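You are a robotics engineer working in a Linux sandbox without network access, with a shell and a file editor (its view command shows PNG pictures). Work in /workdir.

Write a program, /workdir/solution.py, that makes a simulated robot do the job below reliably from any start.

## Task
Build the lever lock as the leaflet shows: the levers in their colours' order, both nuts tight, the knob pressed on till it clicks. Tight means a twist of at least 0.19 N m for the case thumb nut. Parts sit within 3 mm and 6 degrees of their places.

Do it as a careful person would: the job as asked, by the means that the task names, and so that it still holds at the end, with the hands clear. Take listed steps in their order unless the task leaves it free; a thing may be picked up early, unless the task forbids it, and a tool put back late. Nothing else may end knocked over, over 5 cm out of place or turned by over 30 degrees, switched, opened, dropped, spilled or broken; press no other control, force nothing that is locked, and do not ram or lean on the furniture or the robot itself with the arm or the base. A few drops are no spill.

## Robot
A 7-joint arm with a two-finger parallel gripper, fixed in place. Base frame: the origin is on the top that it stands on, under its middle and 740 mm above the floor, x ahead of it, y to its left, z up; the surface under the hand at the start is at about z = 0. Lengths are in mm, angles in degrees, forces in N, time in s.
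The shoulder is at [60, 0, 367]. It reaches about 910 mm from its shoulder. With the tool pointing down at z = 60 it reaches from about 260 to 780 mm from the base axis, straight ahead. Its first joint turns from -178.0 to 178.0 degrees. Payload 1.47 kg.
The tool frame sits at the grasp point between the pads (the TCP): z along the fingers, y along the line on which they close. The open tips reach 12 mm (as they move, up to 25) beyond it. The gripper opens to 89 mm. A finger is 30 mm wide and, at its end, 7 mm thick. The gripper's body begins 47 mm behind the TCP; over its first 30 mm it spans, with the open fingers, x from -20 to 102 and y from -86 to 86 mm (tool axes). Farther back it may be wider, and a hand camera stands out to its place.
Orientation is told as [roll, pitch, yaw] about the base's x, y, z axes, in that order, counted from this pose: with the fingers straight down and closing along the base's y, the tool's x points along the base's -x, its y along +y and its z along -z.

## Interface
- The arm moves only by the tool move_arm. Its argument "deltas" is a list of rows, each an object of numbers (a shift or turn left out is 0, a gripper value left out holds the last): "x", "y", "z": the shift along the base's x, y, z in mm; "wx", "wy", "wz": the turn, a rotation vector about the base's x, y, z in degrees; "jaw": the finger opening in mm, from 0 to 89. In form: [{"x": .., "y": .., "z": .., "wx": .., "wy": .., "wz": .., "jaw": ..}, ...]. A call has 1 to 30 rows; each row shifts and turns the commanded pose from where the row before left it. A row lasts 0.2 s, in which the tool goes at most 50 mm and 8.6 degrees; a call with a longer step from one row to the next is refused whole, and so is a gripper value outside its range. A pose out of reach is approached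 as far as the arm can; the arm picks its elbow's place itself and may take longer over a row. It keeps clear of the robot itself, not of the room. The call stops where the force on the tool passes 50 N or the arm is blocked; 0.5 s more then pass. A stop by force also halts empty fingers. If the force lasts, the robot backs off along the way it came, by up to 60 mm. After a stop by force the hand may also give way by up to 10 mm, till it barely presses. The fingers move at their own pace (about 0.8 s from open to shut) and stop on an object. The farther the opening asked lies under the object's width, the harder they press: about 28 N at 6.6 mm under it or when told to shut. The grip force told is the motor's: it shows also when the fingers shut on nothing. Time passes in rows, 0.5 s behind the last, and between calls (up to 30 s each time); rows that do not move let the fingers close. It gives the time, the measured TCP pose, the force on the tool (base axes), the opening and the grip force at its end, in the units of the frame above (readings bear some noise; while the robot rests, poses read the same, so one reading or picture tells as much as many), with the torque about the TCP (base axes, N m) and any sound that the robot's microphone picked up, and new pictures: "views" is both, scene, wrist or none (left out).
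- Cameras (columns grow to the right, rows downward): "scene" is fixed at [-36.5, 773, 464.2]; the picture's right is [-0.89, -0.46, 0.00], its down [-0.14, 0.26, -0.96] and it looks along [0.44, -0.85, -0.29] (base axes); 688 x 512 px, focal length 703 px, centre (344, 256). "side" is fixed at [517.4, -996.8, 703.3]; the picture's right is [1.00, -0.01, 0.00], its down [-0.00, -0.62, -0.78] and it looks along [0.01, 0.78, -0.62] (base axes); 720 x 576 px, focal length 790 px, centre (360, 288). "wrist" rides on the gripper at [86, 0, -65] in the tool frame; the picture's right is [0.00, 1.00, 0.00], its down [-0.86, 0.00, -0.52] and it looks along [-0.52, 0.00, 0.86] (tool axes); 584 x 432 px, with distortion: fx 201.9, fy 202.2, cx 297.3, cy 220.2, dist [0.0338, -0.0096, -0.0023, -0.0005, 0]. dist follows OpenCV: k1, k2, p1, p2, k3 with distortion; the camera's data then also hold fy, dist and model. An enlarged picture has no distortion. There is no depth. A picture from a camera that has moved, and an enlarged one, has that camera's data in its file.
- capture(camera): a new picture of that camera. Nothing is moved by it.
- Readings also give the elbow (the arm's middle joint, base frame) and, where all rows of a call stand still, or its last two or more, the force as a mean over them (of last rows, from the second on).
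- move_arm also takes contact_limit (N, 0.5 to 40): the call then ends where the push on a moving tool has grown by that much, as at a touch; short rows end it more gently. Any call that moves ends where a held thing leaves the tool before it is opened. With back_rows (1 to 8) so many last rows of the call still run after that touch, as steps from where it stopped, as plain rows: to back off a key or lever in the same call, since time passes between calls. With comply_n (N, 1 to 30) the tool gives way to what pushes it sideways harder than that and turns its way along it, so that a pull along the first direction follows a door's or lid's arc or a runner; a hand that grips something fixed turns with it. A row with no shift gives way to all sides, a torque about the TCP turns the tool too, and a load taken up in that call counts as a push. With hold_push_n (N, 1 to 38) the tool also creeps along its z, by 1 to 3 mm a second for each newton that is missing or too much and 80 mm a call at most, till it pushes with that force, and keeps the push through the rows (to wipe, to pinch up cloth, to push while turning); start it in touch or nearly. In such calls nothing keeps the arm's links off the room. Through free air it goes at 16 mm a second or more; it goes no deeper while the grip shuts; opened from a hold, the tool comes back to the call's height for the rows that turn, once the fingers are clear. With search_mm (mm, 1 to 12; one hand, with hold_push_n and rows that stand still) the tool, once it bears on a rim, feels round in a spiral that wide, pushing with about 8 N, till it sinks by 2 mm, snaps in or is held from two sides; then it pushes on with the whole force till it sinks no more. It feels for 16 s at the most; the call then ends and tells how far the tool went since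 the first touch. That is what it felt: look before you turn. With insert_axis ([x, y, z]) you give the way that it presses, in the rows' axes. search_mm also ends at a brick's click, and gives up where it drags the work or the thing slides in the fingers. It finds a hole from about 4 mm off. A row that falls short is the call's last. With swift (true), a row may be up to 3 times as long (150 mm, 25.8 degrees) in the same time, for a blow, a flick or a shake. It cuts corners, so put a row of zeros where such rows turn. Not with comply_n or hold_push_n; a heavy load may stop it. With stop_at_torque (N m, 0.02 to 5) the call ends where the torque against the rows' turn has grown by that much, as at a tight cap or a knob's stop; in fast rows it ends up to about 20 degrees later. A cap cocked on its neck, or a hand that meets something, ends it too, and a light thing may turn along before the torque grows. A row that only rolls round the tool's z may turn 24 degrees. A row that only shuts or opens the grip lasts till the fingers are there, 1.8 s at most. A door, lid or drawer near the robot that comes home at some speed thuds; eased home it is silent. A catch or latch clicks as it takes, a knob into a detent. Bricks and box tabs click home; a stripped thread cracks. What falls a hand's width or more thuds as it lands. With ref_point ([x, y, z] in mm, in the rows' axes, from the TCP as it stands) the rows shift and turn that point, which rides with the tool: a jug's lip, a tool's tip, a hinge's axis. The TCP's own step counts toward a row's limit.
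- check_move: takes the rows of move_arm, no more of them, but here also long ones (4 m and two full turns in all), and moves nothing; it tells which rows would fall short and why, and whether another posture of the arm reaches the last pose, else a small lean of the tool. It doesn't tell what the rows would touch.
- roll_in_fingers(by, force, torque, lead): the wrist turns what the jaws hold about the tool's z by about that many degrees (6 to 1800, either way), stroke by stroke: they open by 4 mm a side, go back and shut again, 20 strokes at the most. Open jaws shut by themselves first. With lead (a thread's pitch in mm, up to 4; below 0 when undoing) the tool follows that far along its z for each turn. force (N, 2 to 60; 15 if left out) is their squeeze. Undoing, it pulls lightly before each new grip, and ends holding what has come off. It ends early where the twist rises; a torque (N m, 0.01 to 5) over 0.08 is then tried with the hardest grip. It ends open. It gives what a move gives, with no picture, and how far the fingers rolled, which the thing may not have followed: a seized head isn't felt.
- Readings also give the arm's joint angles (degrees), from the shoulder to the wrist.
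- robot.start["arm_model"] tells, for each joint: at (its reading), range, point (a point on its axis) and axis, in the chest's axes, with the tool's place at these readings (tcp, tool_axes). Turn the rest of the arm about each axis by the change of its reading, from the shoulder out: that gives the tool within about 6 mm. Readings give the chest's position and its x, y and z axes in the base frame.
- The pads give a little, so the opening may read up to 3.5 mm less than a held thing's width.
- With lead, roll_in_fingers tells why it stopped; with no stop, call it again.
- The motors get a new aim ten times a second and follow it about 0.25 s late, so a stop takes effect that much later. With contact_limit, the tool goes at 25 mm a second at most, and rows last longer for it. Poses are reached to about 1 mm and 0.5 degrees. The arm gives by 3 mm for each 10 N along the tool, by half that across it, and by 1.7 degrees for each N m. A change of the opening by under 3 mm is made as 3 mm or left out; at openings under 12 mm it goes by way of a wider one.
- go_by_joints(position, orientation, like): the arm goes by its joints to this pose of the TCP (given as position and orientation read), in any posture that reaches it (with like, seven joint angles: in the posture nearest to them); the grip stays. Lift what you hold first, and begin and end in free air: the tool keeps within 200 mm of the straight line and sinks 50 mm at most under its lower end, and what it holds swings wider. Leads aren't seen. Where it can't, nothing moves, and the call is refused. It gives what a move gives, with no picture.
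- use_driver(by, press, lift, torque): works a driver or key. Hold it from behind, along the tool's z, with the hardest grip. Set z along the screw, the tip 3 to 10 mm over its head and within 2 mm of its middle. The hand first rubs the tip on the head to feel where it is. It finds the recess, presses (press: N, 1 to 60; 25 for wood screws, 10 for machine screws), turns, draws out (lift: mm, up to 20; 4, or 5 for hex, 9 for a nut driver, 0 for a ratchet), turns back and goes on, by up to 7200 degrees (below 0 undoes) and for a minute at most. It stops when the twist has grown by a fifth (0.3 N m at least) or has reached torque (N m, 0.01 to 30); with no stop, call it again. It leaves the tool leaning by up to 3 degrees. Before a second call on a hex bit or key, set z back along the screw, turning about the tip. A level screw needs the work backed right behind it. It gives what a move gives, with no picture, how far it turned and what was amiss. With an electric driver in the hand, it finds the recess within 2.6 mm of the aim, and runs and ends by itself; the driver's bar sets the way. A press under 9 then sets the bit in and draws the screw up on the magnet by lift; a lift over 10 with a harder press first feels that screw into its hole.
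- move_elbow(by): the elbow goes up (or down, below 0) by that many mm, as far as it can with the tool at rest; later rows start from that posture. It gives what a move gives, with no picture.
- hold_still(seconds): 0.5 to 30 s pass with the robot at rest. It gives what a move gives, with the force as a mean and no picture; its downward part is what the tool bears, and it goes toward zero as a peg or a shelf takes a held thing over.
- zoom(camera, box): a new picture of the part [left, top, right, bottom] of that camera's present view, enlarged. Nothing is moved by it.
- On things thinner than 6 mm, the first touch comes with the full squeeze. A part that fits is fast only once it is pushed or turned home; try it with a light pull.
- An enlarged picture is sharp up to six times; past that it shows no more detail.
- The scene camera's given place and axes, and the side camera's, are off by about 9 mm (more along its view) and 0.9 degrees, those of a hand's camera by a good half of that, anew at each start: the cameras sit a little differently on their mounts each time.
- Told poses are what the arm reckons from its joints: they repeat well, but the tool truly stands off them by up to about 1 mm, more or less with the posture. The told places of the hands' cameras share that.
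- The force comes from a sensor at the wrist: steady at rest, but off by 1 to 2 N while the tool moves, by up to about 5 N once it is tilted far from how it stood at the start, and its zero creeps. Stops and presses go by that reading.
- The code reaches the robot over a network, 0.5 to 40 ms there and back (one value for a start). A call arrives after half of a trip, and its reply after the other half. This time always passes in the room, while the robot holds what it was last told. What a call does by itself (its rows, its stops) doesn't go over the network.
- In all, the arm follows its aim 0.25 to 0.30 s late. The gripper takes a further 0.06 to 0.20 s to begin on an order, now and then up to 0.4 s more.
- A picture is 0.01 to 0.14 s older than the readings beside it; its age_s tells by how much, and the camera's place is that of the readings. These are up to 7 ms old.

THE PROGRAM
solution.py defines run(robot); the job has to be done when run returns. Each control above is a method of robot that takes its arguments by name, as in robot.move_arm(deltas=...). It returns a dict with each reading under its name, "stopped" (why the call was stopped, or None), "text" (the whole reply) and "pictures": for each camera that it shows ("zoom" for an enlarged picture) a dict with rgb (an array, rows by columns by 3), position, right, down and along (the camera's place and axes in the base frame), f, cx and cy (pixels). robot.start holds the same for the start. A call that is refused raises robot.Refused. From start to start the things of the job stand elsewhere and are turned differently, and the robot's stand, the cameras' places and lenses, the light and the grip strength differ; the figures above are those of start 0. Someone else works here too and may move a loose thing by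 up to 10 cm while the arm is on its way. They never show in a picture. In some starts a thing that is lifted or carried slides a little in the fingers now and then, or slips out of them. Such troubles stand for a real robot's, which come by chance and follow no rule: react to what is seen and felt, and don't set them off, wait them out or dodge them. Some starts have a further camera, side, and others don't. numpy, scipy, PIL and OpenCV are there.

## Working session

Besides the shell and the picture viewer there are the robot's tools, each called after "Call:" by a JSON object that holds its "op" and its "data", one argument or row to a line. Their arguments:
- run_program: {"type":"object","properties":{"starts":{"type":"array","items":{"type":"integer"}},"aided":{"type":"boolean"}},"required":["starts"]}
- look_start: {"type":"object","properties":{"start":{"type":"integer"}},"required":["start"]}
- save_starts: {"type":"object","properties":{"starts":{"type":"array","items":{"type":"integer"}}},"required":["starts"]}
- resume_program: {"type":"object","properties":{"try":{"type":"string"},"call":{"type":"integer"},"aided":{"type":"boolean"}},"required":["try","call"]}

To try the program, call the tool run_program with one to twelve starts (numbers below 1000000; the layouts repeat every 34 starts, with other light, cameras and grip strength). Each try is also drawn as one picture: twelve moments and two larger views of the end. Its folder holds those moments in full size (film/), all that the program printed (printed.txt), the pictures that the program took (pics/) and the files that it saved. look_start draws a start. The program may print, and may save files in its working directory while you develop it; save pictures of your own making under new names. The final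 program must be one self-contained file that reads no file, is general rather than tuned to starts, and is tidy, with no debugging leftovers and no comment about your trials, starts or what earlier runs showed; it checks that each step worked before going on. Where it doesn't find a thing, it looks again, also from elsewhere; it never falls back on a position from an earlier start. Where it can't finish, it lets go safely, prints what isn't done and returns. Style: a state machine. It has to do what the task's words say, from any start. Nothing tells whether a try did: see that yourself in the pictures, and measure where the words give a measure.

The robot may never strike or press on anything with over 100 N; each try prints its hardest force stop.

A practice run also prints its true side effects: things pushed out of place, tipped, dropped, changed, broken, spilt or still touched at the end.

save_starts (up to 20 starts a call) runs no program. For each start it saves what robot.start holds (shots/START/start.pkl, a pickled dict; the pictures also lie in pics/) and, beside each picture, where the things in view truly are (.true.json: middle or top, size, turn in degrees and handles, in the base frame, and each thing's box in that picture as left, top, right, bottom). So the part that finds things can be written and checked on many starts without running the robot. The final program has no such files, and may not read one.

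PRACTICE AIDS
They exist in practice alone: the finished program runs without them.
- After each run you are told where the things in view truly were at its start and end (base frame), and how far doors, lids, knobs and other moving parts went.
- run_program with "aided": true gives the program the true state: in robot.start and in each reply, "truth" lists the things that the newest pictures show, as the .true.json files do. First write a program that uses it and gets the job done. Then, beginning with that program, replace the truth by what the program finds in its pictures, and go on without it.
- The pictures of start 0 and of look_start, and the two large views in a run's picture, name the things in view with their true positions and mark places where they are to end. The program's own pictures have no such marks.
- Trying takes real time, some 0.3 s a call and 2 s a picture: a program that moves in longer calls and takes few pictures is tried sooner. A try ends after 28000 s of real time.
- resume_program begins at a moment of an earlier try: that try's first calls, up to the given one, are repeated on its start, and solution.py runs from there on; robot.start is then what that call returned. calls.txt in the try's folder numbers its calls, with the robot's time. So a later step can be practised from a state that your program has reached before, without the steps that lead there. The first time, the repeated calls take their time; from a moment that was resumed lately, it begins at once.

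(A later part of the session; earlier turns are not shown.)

View /workdir/runs/043_start111/film.png

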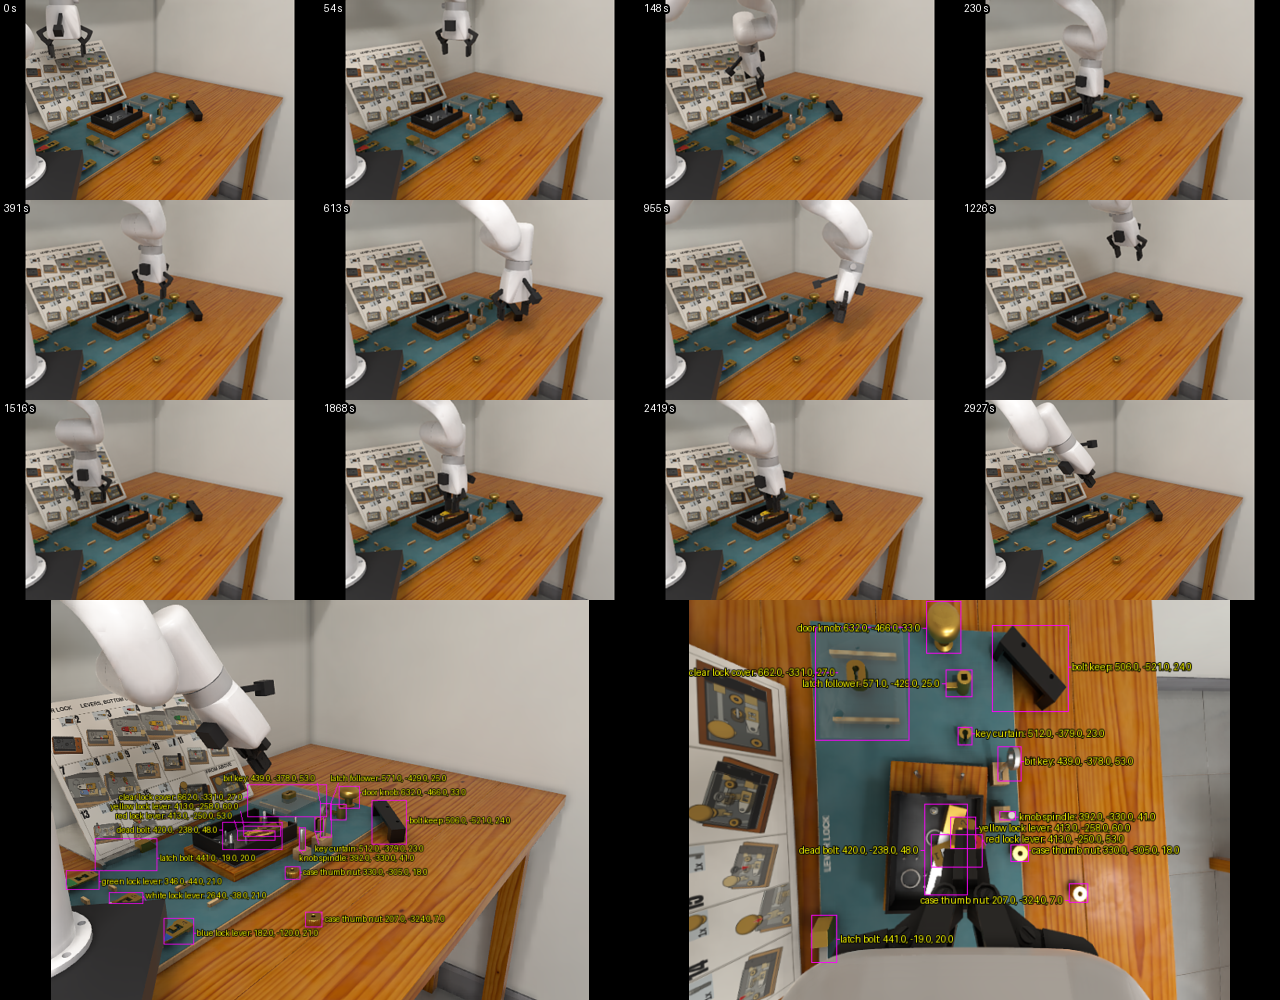

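```bash
cd /workdir; dev/L 043_start127 | sed -n 66,100p; grep -n "== inspect latch" runs/043_start127/log.txt | head -2; dev/L 043_start127 322 372 220
```

```text
  F32 hand follower 0.76 seen 93 [0.0 0.6 -0.2 -0.0 0.1 0.2] at [221.2 -75.6 37.0] tilt 0.1
  F33 hand follower 0.77 seen 92 [-0.1 0.1 -0.2 -0.0 -0.0 -0.3] at [-42.3 26.0 85.3] tilt 0.1
  case 0.53 seen 1164 0.3s 
  F34 hand follower 0.73 seen 92 [-0.0 0.1 0.0 0.0 -0.2 0.1] at [-41.7 25.8 62.7] tilt 0.2
  kit [0.23 -0.15 0.45] 
  F35 seat follower 0.76 seen 106 [0.1 -0.2 0.2 -0.0 0.1 -0.1] at [-41.9 25.8 46.7] tilt 0.1
  F36 curtain 0.66 seen 216 [-0.0 0.1 -0.2 -0.0 0.1 -0.2] at [285.7 -171.1 11.8] tilt 0.0
  plan seat cost 2.2 w18/29 tip [0.0 6.0 14.4] pick r704 roll -7 lean 1,-9  end r444 roll 101 lean -9,1 tilt 0
  F37 hand curtain 0.63 seen 83 [0.2 1.7 -0.1 -0.1 0.2 -0.0] at [285.6 -172.7 24.3] tilt 0.1
  F38 hand curtain 0.68 seen 85 [0.3 -0.9 0.1 0.2 0.0 -0.1] at [14.2 3.8 74.3] tilt 0.1
  case 0.53 seen 1394 0.2s 
  F39 hand curtain 0.65 seen 92 [-0.0 0.0 0.0 -0.1 -0.0 -0.3] at [14.5 4.1 58.0] tilt 0.2
  kit [-0.36 -0.07 0.14] 
  F40 seat curtain 0.74 seen 80 [-0.1 -0.5 0.0 0.1 0.0 -0.5] at [14.1 3.5 45.0] tilt 0.1
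  F41 latch bolt 0.54 seen 598 [0.2 0.2 -0.5 -0.1 -0.1 0.1] at [-148.9 70.3 20.1] tilt 0.1
  plan seat cost 2.4 w10/21 tip [2.0 0.0 3.4] pick r310 roll -61 lean -8,4  end r473 roll 12 lean 2,9 tilt 0
  F42 hand latch bolt 0.69 seen 120 [-1.1 -0.0 -0.1 0.1 -0.3 -0.1] at [-148.5 69.0 32.9] tilt 0.8
  F43 hand latch bolt 0.64 seen 149 [0.9 1.6 0.2 -0.6 0.3 -1.4] at [33.9 32.7 81.3] tilt 0.5
  case 0.49 seen 953 0.3s 
  F44 hand latch bolt 0.66 seen 146 [-0.0 -0.0 0.1 -0.0 -0.1 -0.1] at [33.1 33.9 78.8] tilt 0.4
  kit [-0.12 -0.19 0.1] 
  F45 hand latch bolt 0.65 seen 148 [0.1 -0.2 0.1 0.0 -0.0 0.0] at [33.4 33.7 79.2] tilt 0.2
  kit [-0.19 -0.32 0.14] 
  F46 hand latch bolt 0.65 seen 148 [0.0 -0.0 -0.0 -0.0 -0.1 0.0] at [33.2 33.9 79.4] tilt 0.6
  kit [-0.14 -0.29 0.02] 
  F47 hand latch bolt 0.66 seen 149 [0.0 -0.2 0.0 -0.0 -0.1 0.0] at [33.6 34.2 78.9] tilt 0.2
  kit [-0.12 -0.23 0.12] 
  F48 hand latch bolt 0.65 seen 148 [0.1 -0.1 -0.0 0.1 -0.3 -0.1] at [33.2 33.8 78.9] tilt 0.2
  kit [-0.18 -0.27 0.18] 
  F49 hand latch bolt 0.64 seen 148 [0.0 -0.1 -0.0 0.0 -0.3 -0.1] at [33.3 34.0 78.6] tilt 0.2
  kit [-0.07 -0.26 0.11] 
  F50 hand latch bolt 0.66 seen 149 [0.1 -0.1 0.0 0.0 -0.4 -0.1] at [33.1 34.2 79.1] tilt 0.3
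  kit [-0.25 -0.35 0.24] 
  F51 hand latch bolt 0.65 seen 148 [0.2 -0.1 0.1 0.1 -0.3 -0.0] at [32.7 33.4 78.7] tilt 0.3
  kit [-0.06 -0.42 0.13] 
442:== inspect latch bolt call 321 real 446 mem 369
738:== inspect latch bolt call 506 real 712 mem 369
#323 t423 n10 d[-58.8 209.7 -3.6] -> [-175.5 120.8 118.1] F[0.1 -0.5 -0.1] M[0.08 0.01 0.02] w88.4 j[31 -1 -38 161 -2 20 102] 
miss [0.0 -0.2 0.1]
#326 t429 n24 d[-7.1 -68.0 -14.8] -> [-133.1 67.6 104.0] F[0.0 -1.5 0.5] M[0.21 0.01 -0.03] w88.4 j[10 12 -28 146 8 40 -52] 
miss [-0.6 -0.2 0.7]
F41 best_fit latch bolt score 0.54 seen 598 moved [0.2 0.2 -0.5 -0.1 -0.1 0.1] at [-148.9 70.3 20.1] tilt 0.1
== choose_grip latch bolt call 327 real 453 mem 369
== approach latch bolt call 327 real 453 mem 369
plan seat cost 2.4 w10/21 tip [2.0 0.0 3.4] pick r310 roll -61 lean -8,4  end r473 roll 12 lean 2,9 tilt 0
#329 t433 n7 d[-5.0 17.7 -18.0] -> [-149.4 76.8 86.2] F[0.2 -0.7 -0.3] M[0.08 0.03 -0.02] w20.7 j[17 10 -29 157 -10 21 -48] 
miss [-0.5 0.1 0.4]
== pick latch bolt call 330 real 456 mem 369
#331 t435 n6 d[-0.0 -0.3 -22.1] c=4 -> [-148.9 76.1 64.3] F[0.2 -0.9 -0.2] M[0.13 0.03 -0.02] w20.7 j[18 16 -29 156 -5 16 -50] 
miss [0.0 -0.3 0.5]
#332 t438 n12 d[0.1 0.0 -25.2] c=3 -> [-149.1 76.4 38.8] F[0.2 -0.6 -0.1] M[0.06 0.02 -0.01] w20.7 j[14 22 -23 155 -1 11 -52] 
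miss [-0.2 -0.1 0.0]
#333 t439 n1 d[0.0 0.0 0.0] -> [-149.2 76.1 38.8] F[-1.4 -1.0 2.8] M[0.14 -0.04 0.01] w10.0 
== lift latch bolt call 333 real 461 mem 369
#334 t440 n4 d[0.0 0.0 13.2] c=25 -> [-148.8 76.1 51.8] F[-0.1 -0.4 -2.0] M[0.04 0.01 -0.01] w10.0 
miss [0.1 -0.3 -0.2]
F42 fit_in_hand latch bolt score 0.69 seen 120 moved [-1.1 -0.0 -0.1 0.1 -0.3 -0.1] at [-148.5 69.0 32.9] tilt 0.8
== carry latch bolt call 335 real 464 mem 369
#337 t444 n17 d[104.0 -163.1 49.5] -> [39.9 34.6 100.5] F[-0.1 -0.8 -1.0] M[0.12 0.01 0.0] w10.0 j[2 34 -36 117 30 47 -9] 
miss [-0.0 0.3 -0.8]
== insert latch bolt call 337 real 467 mem 369
F43 fit_in_hand latch bolt score 0.64 seen 149 moved [0.9 1.6 0.2 -0.6 0.3 -1.4] at [33.9 32.7 81.3] tilt 0.5
case 0.49 seen 953 0.3s 
#340 t446 n2 d[0.3 1.3 -2.6] c=4 -> [39.4 35.5 98.0] F[0.0 -0.9 -0.8] M[0.13 0.0 0.01] w10.0 
miss [0.2 -0.1 -0.3]
F44 fit_in_hand latch bolt score 0.66 seen 146 moved [-0.0 -0.0 0.1 -0.0 -0.1 -0.1] at [33.1 33.9 78.8] tilt 0.4
kit moved [-0.12 -0.19 0.1] 
#343 t447 n2 d[-0.2 -0.0 0.2] -> [39.3 35.6 98.1] F[0.1 -0.9 -0.8] M[0.13 0.0 0.0] w10.0 
miss [0.2 0.1 -0.4]
#344 t451 n22 d[-0.0 0.0 -31.0] c=2.5 -> [39.7 35.4 72.7] F[0.0 -1.2 0.6] M[0.2 0.06 0.01] w10.0 j[-1 38 -33 116 34 46 -10] stopped in row 19: TOUCH; the commanded pose now lies on the row's line, as far along as the too
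#345 t453 n8 d[0.0 0.0 25.7] c=15 -> [39.1 35.5 99.1] F[0.0 -0.9 -0.9] M[0.13 -0.01 0.0] w10.0 j[1 35 -35 117 31 48 -8] 
miss [-0.6 0.1 0.7]
#346 t454 n2 d[0.0 0.2 -0.5] c=4 -> [39.4 35.2 98.5] F[-0.2 -1.0 -0.8] M[0.15 -0.02 0.0] w10.0 
miss [0.2 -0.4 0.1]
F45 fit_in_hand latch bolt score 0.65 seen 148 moved [0.1 -0.2 0.1 0.0 -0.0 0.0] at [33.4 33.7 79.2] tilt 0.2
kit moved [-0.19 -0.32 0.14] 
#349 t456 n2 d[-0.6 0.3 0.1] -> [39.4 35.3 98.5] F[-0.1 -0.9 -0.9] M[0.14 0.0 0.0] w10.0 
miss [0.8 -0.1 -0.0]
#350 t456 n2 d[-0.3 0.3 0.0] -> [38.7 34.9 97.9] F[-0.1 -0.9 -0.9] M[0.13 0.0 0.0] w10.0 
miss [0.1 -0.5 -0.6]
#351 t458 n2 d[0.1 0.2 0.3] -> [37.5 35.4 99.0] F[0.0 -1.0 -0.7] M[0.15 0.0 0.0] w10.0 
miss [-1.1 0.0 0.5]
#352 t462 n22 d[0.5 -0.5 -31.4] c=2.5 -> [38.2 35.2 73.5] F[0.1 -1.1 -0.8] M[0.16 0.01 0.0] w10.0 j[-1 38 -33 117 33 45 -9] stopped in row 19: TOUCH; the commanded pose now lies on the row's line, as far along as the too
#353 t464 n8 d[0.0 0.0 24.9] c=15 -> [38.0 35.4 98.5] F[-0.1 -1.1 -1.0] M[0.17 -0.01 -0.01] w10.0 j[1 34 -35 117 30 47 -8] 
miss [-0.3 0.1 0.1]
#354 t465 n2 d[0.8 -0.5 -0.0] c=4 -> [39.4 35.6 98.5] F[-0.1 -1.0 -0.8] M[0.14 -0.02 0.0] w10.0 
miss [0.4 0.1 0.1]
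F46 fit_in_hand latch bolt score 0.65 seen 148 moved [0.0 -0.0 -0.0 -0.0 -0.1 0.0] at [33.2 33.9 79.4] tilt 0.6
kit moved [-0.14 -0.29 0.02] 
#357 t466 n2 d[-0.5 -0.4 -0.1] -> [39.4 35.6 98.5] F[-0.3 -0.9 -0.8] M[0.14 -0.03 0.0] w10.0 
miss [0.4 0.7 0.2]
#358 t467 n2 d[-0.5 -0.1 -0.1] -> [39.0 33.9 98.9] F[-0.2 -1.2 -0.9] M[0.17 -0.02 -0.01] w10.0 
miss [0.0 -1.0 0.6]
#359 t468 n2 d[0.5 0.5 -0.4] -> [38.9 35.6 97.6] F[-0.2 -1.0 -0.9] M[0.15 -0.02 -0.01] w10.0 
miss [-0.1 0.8 -0.7]
#360 t472 n22 d[-0.4 -0.4 -30.6] c=2.5 -> [38.4 35.1 72.8] F[-0.2 -1.0 -0.8] M[0.14 -0.02 -0.01] w10.0 j[-1 38 -32 116 33 45 -10] stopped in row 19: TOUCH; the commanded pose now lies on the row's line, as far along as t
#361 t474 n8 d[0.0 0.0 25.5] c=15 -> [38.3 35.6 97.9] F[0.0 -1.0 -1.0] M[0.15 0.01 0.0] w10.0 j[0 34 -34 117 30 48 -8] 
miss [-0.1 0.4 -0.4]
#362 t476 n2 d[0.7 -0.3 0.1] c=4 -> [39.7 35.6 98.1] F[0.0 -1.1 -1.0] M[0.15 0.0 0.0] w10.0 
miss [0.5 0.1 -0.2]
F47 fit_in_hand latch bolt score 0.66 seen 149 moved [0.0 -0.2 0.0 -0.0 -0.1 0.0] at [33.6 34.2 78.9] tilt 0.2
kit moved [-0.12 -0.23 0.12] 
#365 t477 n2 d[0.0 -0.0 0.2] -> [39.7 35.6 98.1] F[0.0 -1.1 -1.0] M[0.16 0.01 -0.01] w10.0 
miss [0.4 -0.0 -0.4]
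#366 t478 n2 d[-0.1 0.1 0.1] -> [39.7 35.6 98.0] F[0.1 -1.0 -0.9] M[0.14 0.01 -0.01] w10.0 
miss [0.4 -0.0 -0.5]
#367 t478 n2 d[-0.1 0.1 0.2] -> [39.5 35.5 98.6] F[0.1 -1.0 -0.9] M[0.15 0.03 0.0] w10.0 
miss [0.2 -0.1 0.1]
#368 t483 n22 d[-0.0 0.0 -31.1] c=2.5 -> [39.1 35.5 73.5] F[-0.1 -1.0 -1.1] M[0.15 0.0 0.0] w10.0 j[-2 37 -32 117 32 44 -10] stopped in row 19: TOUCH; the commanded pose now lies on the row's line, as far along as the to
#369 t485 n8 d[0.0 0.0 24.8] c=15 -> [39.2 35.3 97.7] F[0.0 -1.0 -1.1] M[0.16 0.01 0.0] w10.0 j[-0 34 -34 118 30 46 -8] 
miss [0.1 -0.2 -0.6]
#370 t486 n2 d[-0.0 -0.0 0.2] c=4 -> [39.2 35.4 98.1] F[-0.1 -1.0 -0.9] M[0.15 -0.02 -0.01] w10.0 
miss [0.1 -0.0 -0.2]
F48 fit_in_hand latch bolt score 0.65 seen 148 moved [0.1 -0.1 -0.0 0.1 -0.3 -0.1] at [33.2 33.8 78.9] tilt 0.2
kit moved [-0.18 -0.27 0.18] 
```

```bash
cd /workdir; cat src/c_models.py; cat dev/show.py
```

```text
# ----------------------------------------------------------------------------------------------- the kit
# The kit's frame has its origin on the table under the middle of the case. The bolts point along its x.

MAT_TOP, BASE_TOP, FLOOR, WALL_TOP, STUD_TOP = 11.0, 29.0, 33.0, 61.0, 75.0
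MAT = (-302, 336, -153, 144)
LEAFLET_FOOT, LEAFLET_LEAN = 176, 24
SHELF_FRONT, SHELF_BOTTOM = 170, 668        # the shelf on the wall behind the leaflet
PIVOT, SPINDLE_AXIS, KEY_AXIS, STUDS = (-20, -24), (-42, 34), (14, 4), ((52, 5), (-58, -30))
ON_EDGE = turn(x=90)


def keyhole(x, y, radius, slot, end):
    angle = np.degrees(np.arcsin(slot / radius))
    return arc(x, y, radius, angle - 180, 180 - angle) + [(end, y + slot), (end, y - slot)]


def case_shape():
    x, y = 71.5, 54.5
    walls = [(75, -38), (x, -38), (x, -y), (-x, -y), (-x, y), (x, y), (x, 45), (75, 45),
             (75, 58), (-75, 58), (-75, -58), (75, -58)]
    post = [(0, FLOOR), (5, FLOOR), (5, WALL_TOP), (3, WALL_TOP), (3, STUD_TOP - 2), (2, STUD_TOP), (0, STUD_TOP)]
    guides = ((-12.7, 25.8), (-12.7, 42.2), (-49.3, 14), (-34.7, 14))
    return Shape(Prism(walls, FLOOR, WALL_TOP), block(x, 75, -10, 23, FLOOR, WALL_TOP),
                 block(-75, 75, -58, 58, BASE_TOP, FLOOR, 0.3), block(-87, 119, -68.5, 68.5, MAT_TOP, BASE_TOP, 0.2),
                 tube(*SPINDLE_AXIS, 10.5, 12.85, FLOOR, 37.8), tube(*KEY_AXIS, 9.6, 11.9, FLOOR, 36.8),
                 block(4.4, 8.9, 2.65, 5.35, FLOOR, 36.8), pin(*PIVOT, 3, FLOOR, 60.6, 1.5, 2.6),
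                 *(pin(*at, 2.5, FLOOR, 45.1, 1.3, 2) for at in guides), *(Lathe(post, *at) for at in STUDS),
                 *(pin(100, side, 3, BASE_TOP, 59, 1.5, 3) for side in (-30, 30)))


def holders_shape():
    """The wooden strips and blocks that are fixed to the mat."""
    strips = [block(x - 3, x + 3, y - 10, y + 10, MAT_TOP, 19) for x in (-261, -221) for y in span(-121, 111, 58)]
    strips += [block(-164, -134, y - 3, y + 3, MAT_TOP, 18) for y in (-105, -29.5)]
    strips += [block(x - 3, x + 3, 25, 115, MAT_TOP, 19) for x in (193, 283)]
    blocks = [Prism(rectangle(34, 58, -132, -108), MAT_TOP, 31, [rectangle(41.4, 50.6, -124.6, -115.4)]),
              Prism(rectangle(89, 123, -132, -108), MAT_TOP, 31, [keyhole(111, -120, 4.3, 2.3, 96)])]
    return Shape(*strips, *blocks, cell=1.0)


def dead_bolt_shape():
    return Shape(Prism(rectangle(-62, 24, -13, 13), 0, 4, [rectangle(-51.6, -36.1, -3.6, 3.6, 1.5)]),
                 block(24, 62, -13, 13, 0, 18), pin(-4, 0, 2.5, 4, 26, 1.3, 2.5))


def lever_shape():
    outline = arc(0, 0, 10, 100, 260) + [(20, -14)] + arc(56, -10, 4, 270, 360) + arc(56, 10, 4, 0, 90) + [(20, 14)]
    return Shape(Prism(outline, 0, 3, [arc(0, 0, 3.55), rectangle(28, 34.5, -7, 7), rectangle(40.8, 47.4, -7, 7)]))


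def follower_shape():
    return Shape(Prism(arc(0, 0, 10), 0, 27, [rectangle(-4.46, 4.46, -4.46, 4.46)]),
                 block(-3.9, 3.9, -26, -9.2, 4.3, 10.8))


def curtain_shape():
    outer, inner = np.degrees(np.arcsin([2.3 / 9, 2.3 / 4.3]))
    return Shape(Prism(arc(0, 0, 9, outer - 180, 180 - outer) + arc(0, 0, 4.3, 180 - inner, inner - 180), 0, 24))


def latch_shape():
    head = [(23.2, 0), (55, 0), (55, 3.6), (44, 18), (23.2, 18)]
    return Shape(block(-55, -49, -12, 12, 0, 10), block(-49, 23.2, -5, 5, 0, 10), Prism(head, -10, 10, frame=ON_EDGE))


def keep_shape():
    outline = [(15, -58), (15, 58), (-15, 58), (-15, 48), (1.2, 48), (1.2, -41), (-15, -41), (-15, -58)]
    return Shape(Prism(outline, 0, 32, [arc(8, side, 3.5) for side in (-30, 30)]), block(-15, 1.2, -41, 48, 27, 32))


def cover_shape():
    slot = keyhole(*KEY_AXIS, 4.3, 2.3, -1)
    holes = [arc(*at, 3.5) for at in STUDS] + [arc(*SPINDLE_AXIS, 6.5)]
    return Shape(Prism(rectangle(-10, 26, -8, 16, 10), 4, 15, [slot]),
                 clear=[Prism(rectangle(-75, 75, -58, 58), 0, 4, holes, trust=0.4)])


def nut_shape():
    return Shape(Lathe([(3.7, 0), (7.4, 0), (7.4, 3), (11.6, 3), (12.3, 3.8), (12.3, 12.2), (11.6, 13), (3.7, 13),
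                        (3.4, 12.5), (3.4, 0.5)]))


def spindle_shape():
    return Shape(block(-3.9, 3.9, -3.9, 3.9, 0, 35), pin(0, 0, 5.7, 35, 59, 4.5, 3))


def knob_shape():
    under = [(23 * np.cos(a) ** 0.81, 32 - 12.6 * np.sin(a) ** 0.52) for a in np.radians(np.arange(60, 0, -7.5))]
    dome = [(23 * np.cos(a) ** 0.56, 32 + 12 * np.sin(a) ** 0.85) for a in np.radians(np.arange(0, 90, 7.5))]
    return Shape(Lathe([(6.2, 0), (14, 0), (14, 2), (9, 5), (9, 18), *under, *dome, (0, 44), (0, 24), (6.2, 24)]))


def key_shape():
    return Shape(Lathe([(0, 0), (2.3, 0), (3.55, 2), (3.55, 57), (0, 57)]), block(-13.5, -3, -1.5, 1.5, 5, 19),
                 Prism(arc(0, 70, 14), -3, 3, [arc(0, 70, 6.5)], frame=ON_EDGE))


CASE, HOLDERS, BARE_MAT = case_shape(), holders_shape(), Shape(block(*MAT, 0, MAT_TOP), cell=4.0)


@dataclass(eq=False)
class Handle:
    """Two opposite faces for the fingers, which close along the y of one of the frames."""
    width: float
    across: tuple               # the faces' extent along the frame's x
    up: tuple                   # and along its z
    frames: tuple = (np.eye(4),)
    depths: tuple = ()          # heights to try for the pads' lowest corner, where even steps will not do
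    margin: float = 2.5         # how far inside the pads' sides a point has to lie to count as held


@dataclass(eq=False)
class Kind:
    """What is known of a sort of part before it is seen."""
    shape: Shape
    mass: float                 # in g
    handles: tuple
    rests: tuple                # the directions, in the part's frame, that may point up as it lies around
    homes: tuple = ()           # its poses in the kit's holders
    twins: tuple = (np.eye(4),)     # the turns that change nothing
    likes: tuple = ()           # the turns that change little in its looks
    drop: float = 0.0           # how far above its seat it may be let go
    play: float = 2.0           # how far it may sit turned about the tool's axis between the pads
    proud: float = 0.0          # how far above its seat it comes to rest until it is screwed or pressed home

    def nearest(self, pose, other):
        """Of the poses that are the same as this one, the one that is turned least from another."""
        return min((pose @ twin for twin in self.twins), key=lambda same: norm(step_between(same, other)[3:]))


def leaning(*turns):
    return tuple(turn(*by)[2, :3] for by in turns)


def spins(step, end=360):
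    return tuple(turn(z=angle) for angle in range(0, end, step))


def about(height, *turns):
    return tuple(shift(z=height) @ by @ shift(z=-height) for by in turns)


ROUND, FLIP, ACROSS = spins(15, 180), turn(x=180), turn(z=90)
UP, OVER, SIDES = (EZ,), (-EZ,), (EY, -EY)
DEAD_BOLT = Kind(dead_bolt_shape(), 210,
                 (Handle(26, (-60, 60), (0, 4), depths=(-2, 0.7)), Handle(26, (24, 62), (0, 18)),
                  Handle(18, (24, 62), (-13, 13), (shift(z=9) @ ON_EDGE,))),
                 UP + SIDES + leaning((0, 6), (0, -6), (0, 173)), (shift(-149, -83, 18) @ ACROSS,), drop=7)
LEVER_OVER = shift(z=3) @ FLIP
LEVER = Kind(lever_shape(), 35, (Handle(28, (42, 57), (0, 3), (np.eye(4), LEVER_OVER), (-7, -5, -3, -1.5, 0.5), 1.2),),
             UP + OVER, tuple(shift(-276, y, 19) for y in span(-121, 111, 58)), drop=7)
FOLLOWER = Kind(follower_shape(), 65, (Handle(20, (0, 0), (0, 27), ROUND),),
                UP + OVER + (-EY, unit((1, 0.25, 0)), unit((-1, 0.25, 0))), likes=about(13.5, turn(y=180)), drop=1)
CURTAIN = Kind(curtain_shape(), 36, (Handle(18, (0, 0), (0, 24), ROUND),), UP + SIDES + (EX, -EX),
               twins=about(12, np.eye(4), FLIP), likes=spins(24)[1:], drop=1)
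LATCH = Kind(latch_shape(), 150,
             (Handle(10, (-49, 23), (0, 10), depths=(0.7, 2, 4)), Handle(20, (24, 47), (0, 18)),
              Handle(18, (24, 44), (-10, 10), (shift(z=9) @ ON_EDGE,))),
             UP + SIDES + leaning((0, 186)), drop=6)
KEEP = Kind(keep_shape(), 400,
            (Handle(30, (-56, 56), (27, 32), (ACROSS,)), Handle(13.8, (-22, 22), (0, 26), (shift(8.1) @ ACROSS,)),
             Handle(32, (-22, 22), (1.2, 15), (shift(z=16) @ turn(y=90) @ ACROSS,)),
             Handle(5, (-22, 22), (-15, 0), (shift(z=29.5) @ turn(y=90) @ ACROSS,))),
            UP + OVER + (EX, -EX) + leaning((11, 0), (-11, 0), (0, 18), (0, -18)),
            likes=about(16, *(turn(y=y) @ turn(z=z) for y in (0, 90, 180, 270) for z in (0, 180)))[1:], drop=14)
COVER = Kind(cover_shape(), 120, (Handle(24, (0, 16), (4, 15), (shift(y=4),), (4.8, 6)),), UP, (shift(238, 70, 19),))
NUT = Kind(nut_shape(), 48, (Handle(24.6, (0, 0), (4, 12), ROUND),),
           UP + OVER + leaning((30, 0), (50, 0), (90, 0), (150, 0)), twins=spins(30),
           likes=about(8, FLIP) + about(6.5, FLIP), proud=6.5)
SPINDLE = Kind(spindle_shape(), 36, (Handle(11.4, (0, 0), (37, 56), ROUND),), (EX,), (shift(46, -120, 11),),
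               twins=spins(90), likes=spins(22, 88)[1:])
KNOB = Kind(knob_shape(), 330, (Handle(46, (0, 0), (29, 33), ROUND),), UP + OVER + leaning((71, 0)), twins=spins(30),
            proud=2)
KEY = Kind(key_shape(), 45, (Handle(6, (-11, 11), (59, 81)), Handle(28, (-3, 3), (68, 72), (ACROSS,))), SIDES,
           (shift(111, -120, 11),), likes=(turn(z=180),), play=0.05)
PAINTS = {"red": (0.64, 0.19, 0.17), "yellow": (0.48, 0.39, 0.13), "green": (0.21, 0.53, 0.26),
          "blue": (0.18, 0.28, 0.54), "white": (0.36, 0.33, 0.31)}      # the levers from the bottom up


@dataclass(eq=False)
class Part:
    name: str
    kind: Kind
    seat: np.ndarray            # in the kit's frame
    pose: np.ndarray = None     # where it was last known to be
    lost_at: np.ndarray = None  # the place around which to look for it while its pose is unknown
    refused: tuple = ()         # tool poses that did not serve to pick it
    releases: tuple = ()        # the ways up in which it has been put down
    fast: bool = False          # screwed or pressed home
    done: bool = False

    @property
    def body(self):
        return Body(self.kind.shape, self.pose)

    def lose(self):
        if self.pose is not None:
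            self.lost_at, self.pose = self.body.middle, None

    def near_seat(self, kit):
        return norm((self.body.middle - apply(kit @ self.seat, self.kind.shape.middle))[:2]) < 10

    def sits(self, kit):
        """Whether it is in its seat or, if it has yet to be made fast, on its way there."""
        kind = self.kind
        step = step_between(kind.nearest(kit @ self.seat, self.pose), self.pose, kind.shape.middle)
        if kind.proud:
            return norm(step[:2]) < 2.5 and -2 < step[2] < 2 + (not self.fast) * kind.proud and norm(step[3:5]) < 5
        return norm(step[:2]) < 1.6 and abs(step[2]) < 1.2 and norm(step[3:5]) < 3 and abs(step[5]) < 4.5


def parts_list():
    """The parts in the leaflet's order."""
    levers = [Part(f"{colour} lever", LEVER, shift(*PIVOT, FLOOR + 4 + 3 * i)) for i, colour in enumerate(PAINTS)]
    nuts = [Part(f"{which} nut", NUT, shift(*at, WALL_TOP + 5)) for which, at in zip(("first", "second"), STUDS)]
    return [Part("dead bolt", DEAD_BOLT, shift(27.6, PIVOT[1], FLOOR)), *levers,
            Part("follower", FOLLOWER, shift(*SPINDLE_AXIS, FLOOR)), Part("curtain", CURTAIN, shift(*KEY_AXIS, FLOOR)),
            Part("latch bolt", LATCH, shift(33, SPINDLE_AXIS[1], FLOOR)), Part("keep", KEEP, shift(92, 0, BASE_TOP)),
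            Part("cover", COVER, shift(z=WALL_TOP)), *nuts, Part("spindle", SPINDLE, shift(*SPINDLE_AXIS, FLOOR)),
            Part("knob", KNOB, shift(*SPINDLE_AXIS, FLOOR + 35)), Part("key", KEY, shift(*KEY_AXIS, FLOOR))]
# show.py RUN F1 F2 ... : overlays of logged fits -> s.png
from util import *
SH=[CASE,HOLDERS]+[p.kind.shape for p in parts_list()]
def load(run,n):
    name,i,guess,fit,views,others,fr,kit=pickle.load(open(glob.glob(f'/workdir/runs/{run}*/F{n}.pkl')[0],'rb'))
    return name,Body(SH[i],guess),Fit(*fit),[unpack(v) for v in views],[Body(SH[k],p) for k,p in others],fr,kit
def grid(ims,cols,w,out='/workdir/dev/s.png'):
    ims=[cv2.resize(i,(w,int(w*.74)),interpolation=cv2.INTER_AREA) for i in ims];ims+=[ims[0]*0]*(-len(ims)%cols)
    cv2.imwrite(out,np.vstack([np.hstack(ims[i:i+cols]) for i in range(0,len(ims),cols)]))
if __name__=='__main__':
    ims=[]
    for n in sys.argv[2:]:
        run=sys.argv[1]
        if '/' in n: run,n=n.split('/')
        n,*k=n.split(':');name,b,fit,views,others,fr,kit=load(run,n)
        for v in ([views[int(k[0])]] if k else views): ims.append(draw(v,[Body(b.shape,fit.pose)],others,1,'%s F%s %.2f'%(run,n,fit.score)))
    grid(ims,*((2,584) if len(ims) in(2,4) else (3,520) if len(ims)<10 else (4,420)))
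```

```bash
cd /workdir/dev; python3 show.py 043_start127 42 43 44 35; cat ../src/e_arm.py
```

```text
# ----------------------------------------------------------------------------------------------- the arm

SHOULDER = np.array([60.0, 0.0, 367.0])
STAND_FRONT, STAND_SIDES, STAND_TOP = 138, (-135, 217), 102     # the plate that bears the arm and overhangs the table
STAND = Boxes([(np.eye(4), (-200, STAND_FRONT, *STAND_SIDES, 67, STAND_TOP))])
DOWN = turn(y=180)
CAMERA = rigid(np.array([[0, 1, 0], [-0.8562, 0, -0.5167], [-0.5167, 0, 0.8562]]).T, (86, 0, -65))
WIDE_OPEN = 89
PAD = 15.5          # half the width of a finger's pad
PICK_SPARE, RELEASE_SPARE = 5, 2    # the least by which the fingers stand wider than a part
ROW_KEYS = ("x", "y", "z", "wx", "wy", "wz")


def tip_reach(opening):
    """How far the finger tips stand beyond the TCP."""
    return np.sqrt(55 ** 2 - (opening / 2 - 9) ** 2) - 29.7


def finger_boxes(opening):
    tip, gap = tip_reach(opening), opening / 2
    links = ((PAD, 7, 0, 41), (8, 13.5, 8, 41), (14, 16, 38, 55), (6, min(45, 86 - gap), 55, 100))
    return [(-x, x, side * gap, side * (gap + y), tip - low, tip - high)
            for x, y, low, high in links for side in (1, -1)]


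def hand_boxes(opening):
    body = [(-37, 37, -52, 52, -150, -45), (72, 106, -13, 13, -92, -55), (35, 90, -10, 10, -130, -80),
            (-55, -33, -25, 25, -118, -82), (-45, 45, -45, 45, -330, -150)]
    return Boxes((np.eye(4), limits) for limits in finger_boxes(opening) + body)


@lru_cache(None)
def hand_points(opening):
    """Points on the hand, dense at the finger ends; the rest is taken a little larger than it is."""
    boxes = hand_boxes(opening)
    points = []
    for number, (pose, half) in enumerate(zip(boxes.poses, boxes.half)):
        step, spare = (2.0, 0) if number < 4 else (7, 1) if number < 8 else (16, 5)
        grid = lattice(*(span(-h, h, step) for h in half + spare))
        points.append(apply(pose, grid[(np.abs(grid) > half + spare - 1e-6).any(1)]))
    points = np.vstack(points)
    sparse = (points[:, 2] > tip_reach(opening) - 12) | (np.arange(len(points)) % 3 == 0) | (points[:, 2] < -20)
    return np.float32(points[sparse])


@lru_cache(4)
def mitten_points(opening):
    """Points on the hand with the fingers anywhere up to this opening."""
    return np.unique(np.vstack([hand_points(round(between)) for between in span(0, opening, 30)]), axis=0)


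@lru_cache(None)
def jaw_points(width):
    """Points on the hand as it stands around a thing of this width, and across the gap between the tips."""
    gap = lattice(span(-PAD, PAD, 3), span(-width / 2, width / 2, 3), (tip_reach(width),))
    return np.vstack([hand_points(width + PICK_SPARE), gap])


@lru_cache(None)
def hand_hull(opening):
    return hand_points(opening)[ConvexHull(hand_points(opening)).vertices]


def withdrawn(tool, distance):
    """A tool pose drawn back the steepest way that keeps the pads in their planes."""
    return shift(*distance * unit(EZ - tool[2, 1] * tool[:3, 1])) @ tool


def polar(pose):
    """A tool pose as the arm sees it: azimuth, radius, height, roll of the last joint, and lean."""
    azimuth = heading(pose[:3, 3] - SHOULDER)
    seen = turn(z=-azimuth) @ pose
    lean = aligning(-EZ, seen[:3, 2])
    roll = -heading((inverse(lean) @ seen)[:3, 0])
    return np.r_[azimuth, norm((pose[:3, 3] - SHOULDER)[:2]), pose[2, 3], roll, rotation_vector(lean)[:2]]


def from_polar(azimuth, radius, height, roll, lean_x=0.0, lean_y=0.0):
    return (shift(SHOULDER[0]) @ turn(z=azimuth) @ shift(radius, 0, height) @ turn(lean_x, lean_y)
            @ turn(z=180 - roll) @ DOWN)


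class Chain:
    """The arm's joints, solved for many tool poses at once with the elbow up."""

    def __init__(self, start):
        model, chest = start["arm_model"], np.array(start["chest position"])
        self.at, self.points, self.axes = np.array(model["at"]), model["point"] + chest, unit(model["axis"])
        self.low, self.high = np.transpose(model["range"]) + [[4, 4, 4, 39, 65, 55, 20], [-4, -4, -4, -3, -65, -6, -20]]
        self.tool = rigid(Rotation.from_matrix(np.transpose(model["tool_axes"])).as_matrix(), model["tcp"] + chest)
        self.kit = None

    def forward(self, joints):
        """The tool's poses, how they change with each joint, and where the joints are."""
        pose, points, axes = np.tile(np.eye(4), (len(joints), 1, 1)), [], []
        for angle, point, axis in zip(np.radians(joints - self.at).T, self.points, self.axes):
            points.append(pose[:, :3, :3] @ point + pose[:, :3, 3])
            axes.append(pose[:, :3, :3] @ axis)
            link = np.tile(np.eye(4), (len(joints), 1, 1))
            link[:, :3, :3] = Rotation.from_rotvec(angle[:, None] * axis).as_matrix()
            link[:, :3, 3] = point - link[:, :3, :3] @ point
            pose = pose @ link
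        pose, points, axes = pose @ self.tool, np.stack(points, 1), np.stack(axes, 1)
        return pose, np.concatenate([np.cross(axes, pose[:, None, :3, 3] - points), 200 * axes], 2), points

    def solve(self, poses):
        """Joint angles for each pose, and whether they reach it."""
        poses = np.asarray(poses)
        azimuth = heading((poses[:, :3, 3] - SHOULDER).T)
        joints = np.tile([0.0, 15, 0, 80, 0, 65, 0], (len(poses), 1))
        joints[:, 0], joints[:, 6] = azimuth, wrapped(azimuth - heading((poses[:, :3, 0] - poses[:, :3, 2] * (
            poses[:, 2:3, 0] / np.minimum(poses[:, 2:3, 2] - 1, -0.1))).T))
        for _ in range(24):
            now, slopes, places = self.forward(joints)
            twist = Rotation.from_matrix(poses[:, :3, :3] @ now[:, :3, :3].transpose(0, 2, 1)).as_rotvec()
            error = np.c_[poses[:, :3, 3] - now[:, :3, 3], 200 * twist]
            slopes[:, 2] = 0
            step = np.linalg.solve(slopes @ slopes.transpose(0, 2, 1) + 150 * np.eye(7), slopes @ error[..., None])
            step = np.degrees(step[..., 0])
            joints = np.clip(joints + step * 25 / np.maximum(np.abs(step).max(1, keepdims=True), 25),
                             self.low, self.high)
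        return joints, (norm(error) < 1.5) & self.under_shelf(places)

    def under_shelf(self, places):
        """Whether the forearm and the wrist keep off the shelf."""
        if self.kit is None:
            return True
        limb = undo(self.kit, np.vstack([np.linspace(places[:, 3], places[:, 5], 8), places[None, :, 6]]))
        return (norm(np.maximum((SHELF_FRONT, SHELF_BOTTOM) - limb[..., 1:], 0)) > 85).all(0)


class Arm:
    """Moves the tool, works the fingers and takes pictures with the hand's camera."""

    def __init__(self, robot):
        self.robot, self.reading, self.chain = robot, robot.start, Chain(robot.start)
        self.lens = robot.start["pictures"]["wrist"]
        self.mount = np.eye(4)      # how far the camera truly sits off its told place
        self.aim = self.tool        # the commanded pose, from which the rows count
        self.clicked = False        # whether a click has been heard

    @property
    def tool(self):
        lean = Rotation.from_euler("xyz", self.reading["orientation"], degrees=True).as_matrix()
        return rigid(lean, self.reading["position"]) @ DOWN

    @property
    def opening(self):
        return self.reading["width"]

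    @property
    def force(self):
        return np.array(self.reading["ft_force"])

    @property
    def twist(self):
        """The torque against a turn to the right, as seen from above."""
        return self.reading["wrist_torque"][2]

    def order(self, rows, **options):
        self.reading = self.robot.move_arm(deltas=rows, **options)
        self.clicked |= any(sound in str(self.reading.get("heard")) for sound in ("snap", "click"))

    def rows(self, poses, stride, swing=8.0):
        rows, last = [], self.aim
        for pose in poses:
            step = step_between(last, pose)
            count = max(1, int(np.ceil(max(norm(step[:3]) / stride, norm(step[3:]) / swing))))
            rows += [step / count] * count
            last = pose
        return rows

    def can_follow(self, poses):
        """Asks the robot whether it could lead the tool through these poses from its present posture."""
        rows = [dict(zip(ROW_KEYS, map(float, row))) for row in self.rows(poses, 999, 999)]
        return "every row is in reach" in self.robot.check_move(deltas=rows)["text"]

    def move(self, *poses, stride=48.0, swing=8.0, jaw=None, rest=1, **options):
        """Leads the tool through the poses; tells whether it got there without a stop."""
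        rows = self.rows(poses, stride, swing) + [np.zeros(6)] * rest
        for first in range(0, len(rows), 30):
            deltas = [dict(zip(ROW_KEYS, map(float, row))) for row in rows[first:first + 30]]
            if jaw is not None:
                deltas[0]["jaw"] = float(np.clip(jaw, 0, WIDE_OPEN))
            self.order(deltas, **options)
            for row in rows[first:first + 30]:
                self.aim = nudged(self.aim, row)
            if self.reading["stopped"] or norm(step_between(self.aim, self.tool)) > 5:
                self.aim = self.tool
                return False
        miss = step_between(self.aim, self.tool)
        if rest and "hold_push_n" not in options:
            self.aim = nudged(self.aim, miss * np.clip(norm(miss[:3]) - 0.3, 0.15, 0.7))
        return True

    def roll(self, angle, swing=23.0, **options):
        """Turns the tool to the right about its own axis."""
        legs = np.linspace(0, angle, 2 + int(abs(angle) / 100))[1:]
        return self.move(*(self.aim @ turn(z=leg) for leg in legs), swing=swing, **options)

    def settle(self, pose):
        """Goes to a pose nearby, as exactly as the motors' steps allow."""
        for _ in range(3):
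            self.move(pose, stride=3, swing=2)
            if norm((pose - self.tool)[:2, 3]) < 0.35:
                return

    def grip(self, opening):
        self.order([{"jaw": float(np.clip(opening, 0, WIDE_OPEN))}])

    def raise_elbow(self, slack=0.1):
        """Brings the arm into the posture that the plans assume, with the tool at rest."""
        if abs(np.sin(np.radians(self.reading["joint angles"][1:3])).prod()) > slack:
            self.reading = self.robot.move_elbow(by=250)

    @property
    def flipped(self):
        """Whether the shoulder or the wrist has turned over, which costs the arm much of its reach."""
        _, shoulder, upper_arm, _, forearm, wrist, _ = self.reading["joint angles"]
        return (abs(upper_arm) > 100 and shoulder < 0) or (abs(forearm) > 100 and wrist < 0)

    def go_by_joints(self, pose):
        """Goes to a pose in the posture that the plans assume."""
        angles = Rotation.from_matrix((pose @ DOWN)[:3, :3]).as_euler("xyz", degrees=True)
        self.reading = self.robot.go_by_joints(position=pose[:3, 3].tolist(), orientation=angles.tolist(),
                                               like=self.chain.solve([pose])[0][0].tolist())
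        self.aim = self.tool

    def zoom(self, points, margin=8.0):
        """An enlarged view of these points, with a margin in mm around them."""
        seen = undo(self.tool @ CAMERA @ self.mount, np.atleast_2d(points))
        depth = np.maximum(seen[:, 2:], 20)
        flat = np.vstack([(seen[:, :2] + side) / depth for side in (-margin, margin)])
        square = np.minimum(np.square(norm(flat)), 2.5)[:, None]
        bend = 1 + self.lens["dist"][0] * square + self.lens["dist"][1] * square ** 2
        size = np.array(self.lens["rgb"].shape[1::-1])
        pixels = np.clip(flat * bend * self.lens["f"] + (self.lens["cx"], self.lens["cy"]), 0, size)
        half = size * max((np.ptp(pixels, axis=0) / size).max(), 1 / 6) / 2
        middle = np.clip((pixels.min(0) + pixels.max(0)) / 2, half, size - half)
        box = [int(round(v)) for v in np.r_[middle - half, middle + half]]
        picture = self.robot.zoom(camera="wrist", box=box)["pictures"]["zoom"]
        told = camera_pose(picture)
        told[:3, 3] = (told[:3, 3] + apply(self.tool, CAMERA[:3, 3])) / 2
        fingers = Boxes((self.tool, box) for box in finger_boxes(self.opening))
        return View(picture, told @ self.mount, fingers + STAND)
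```

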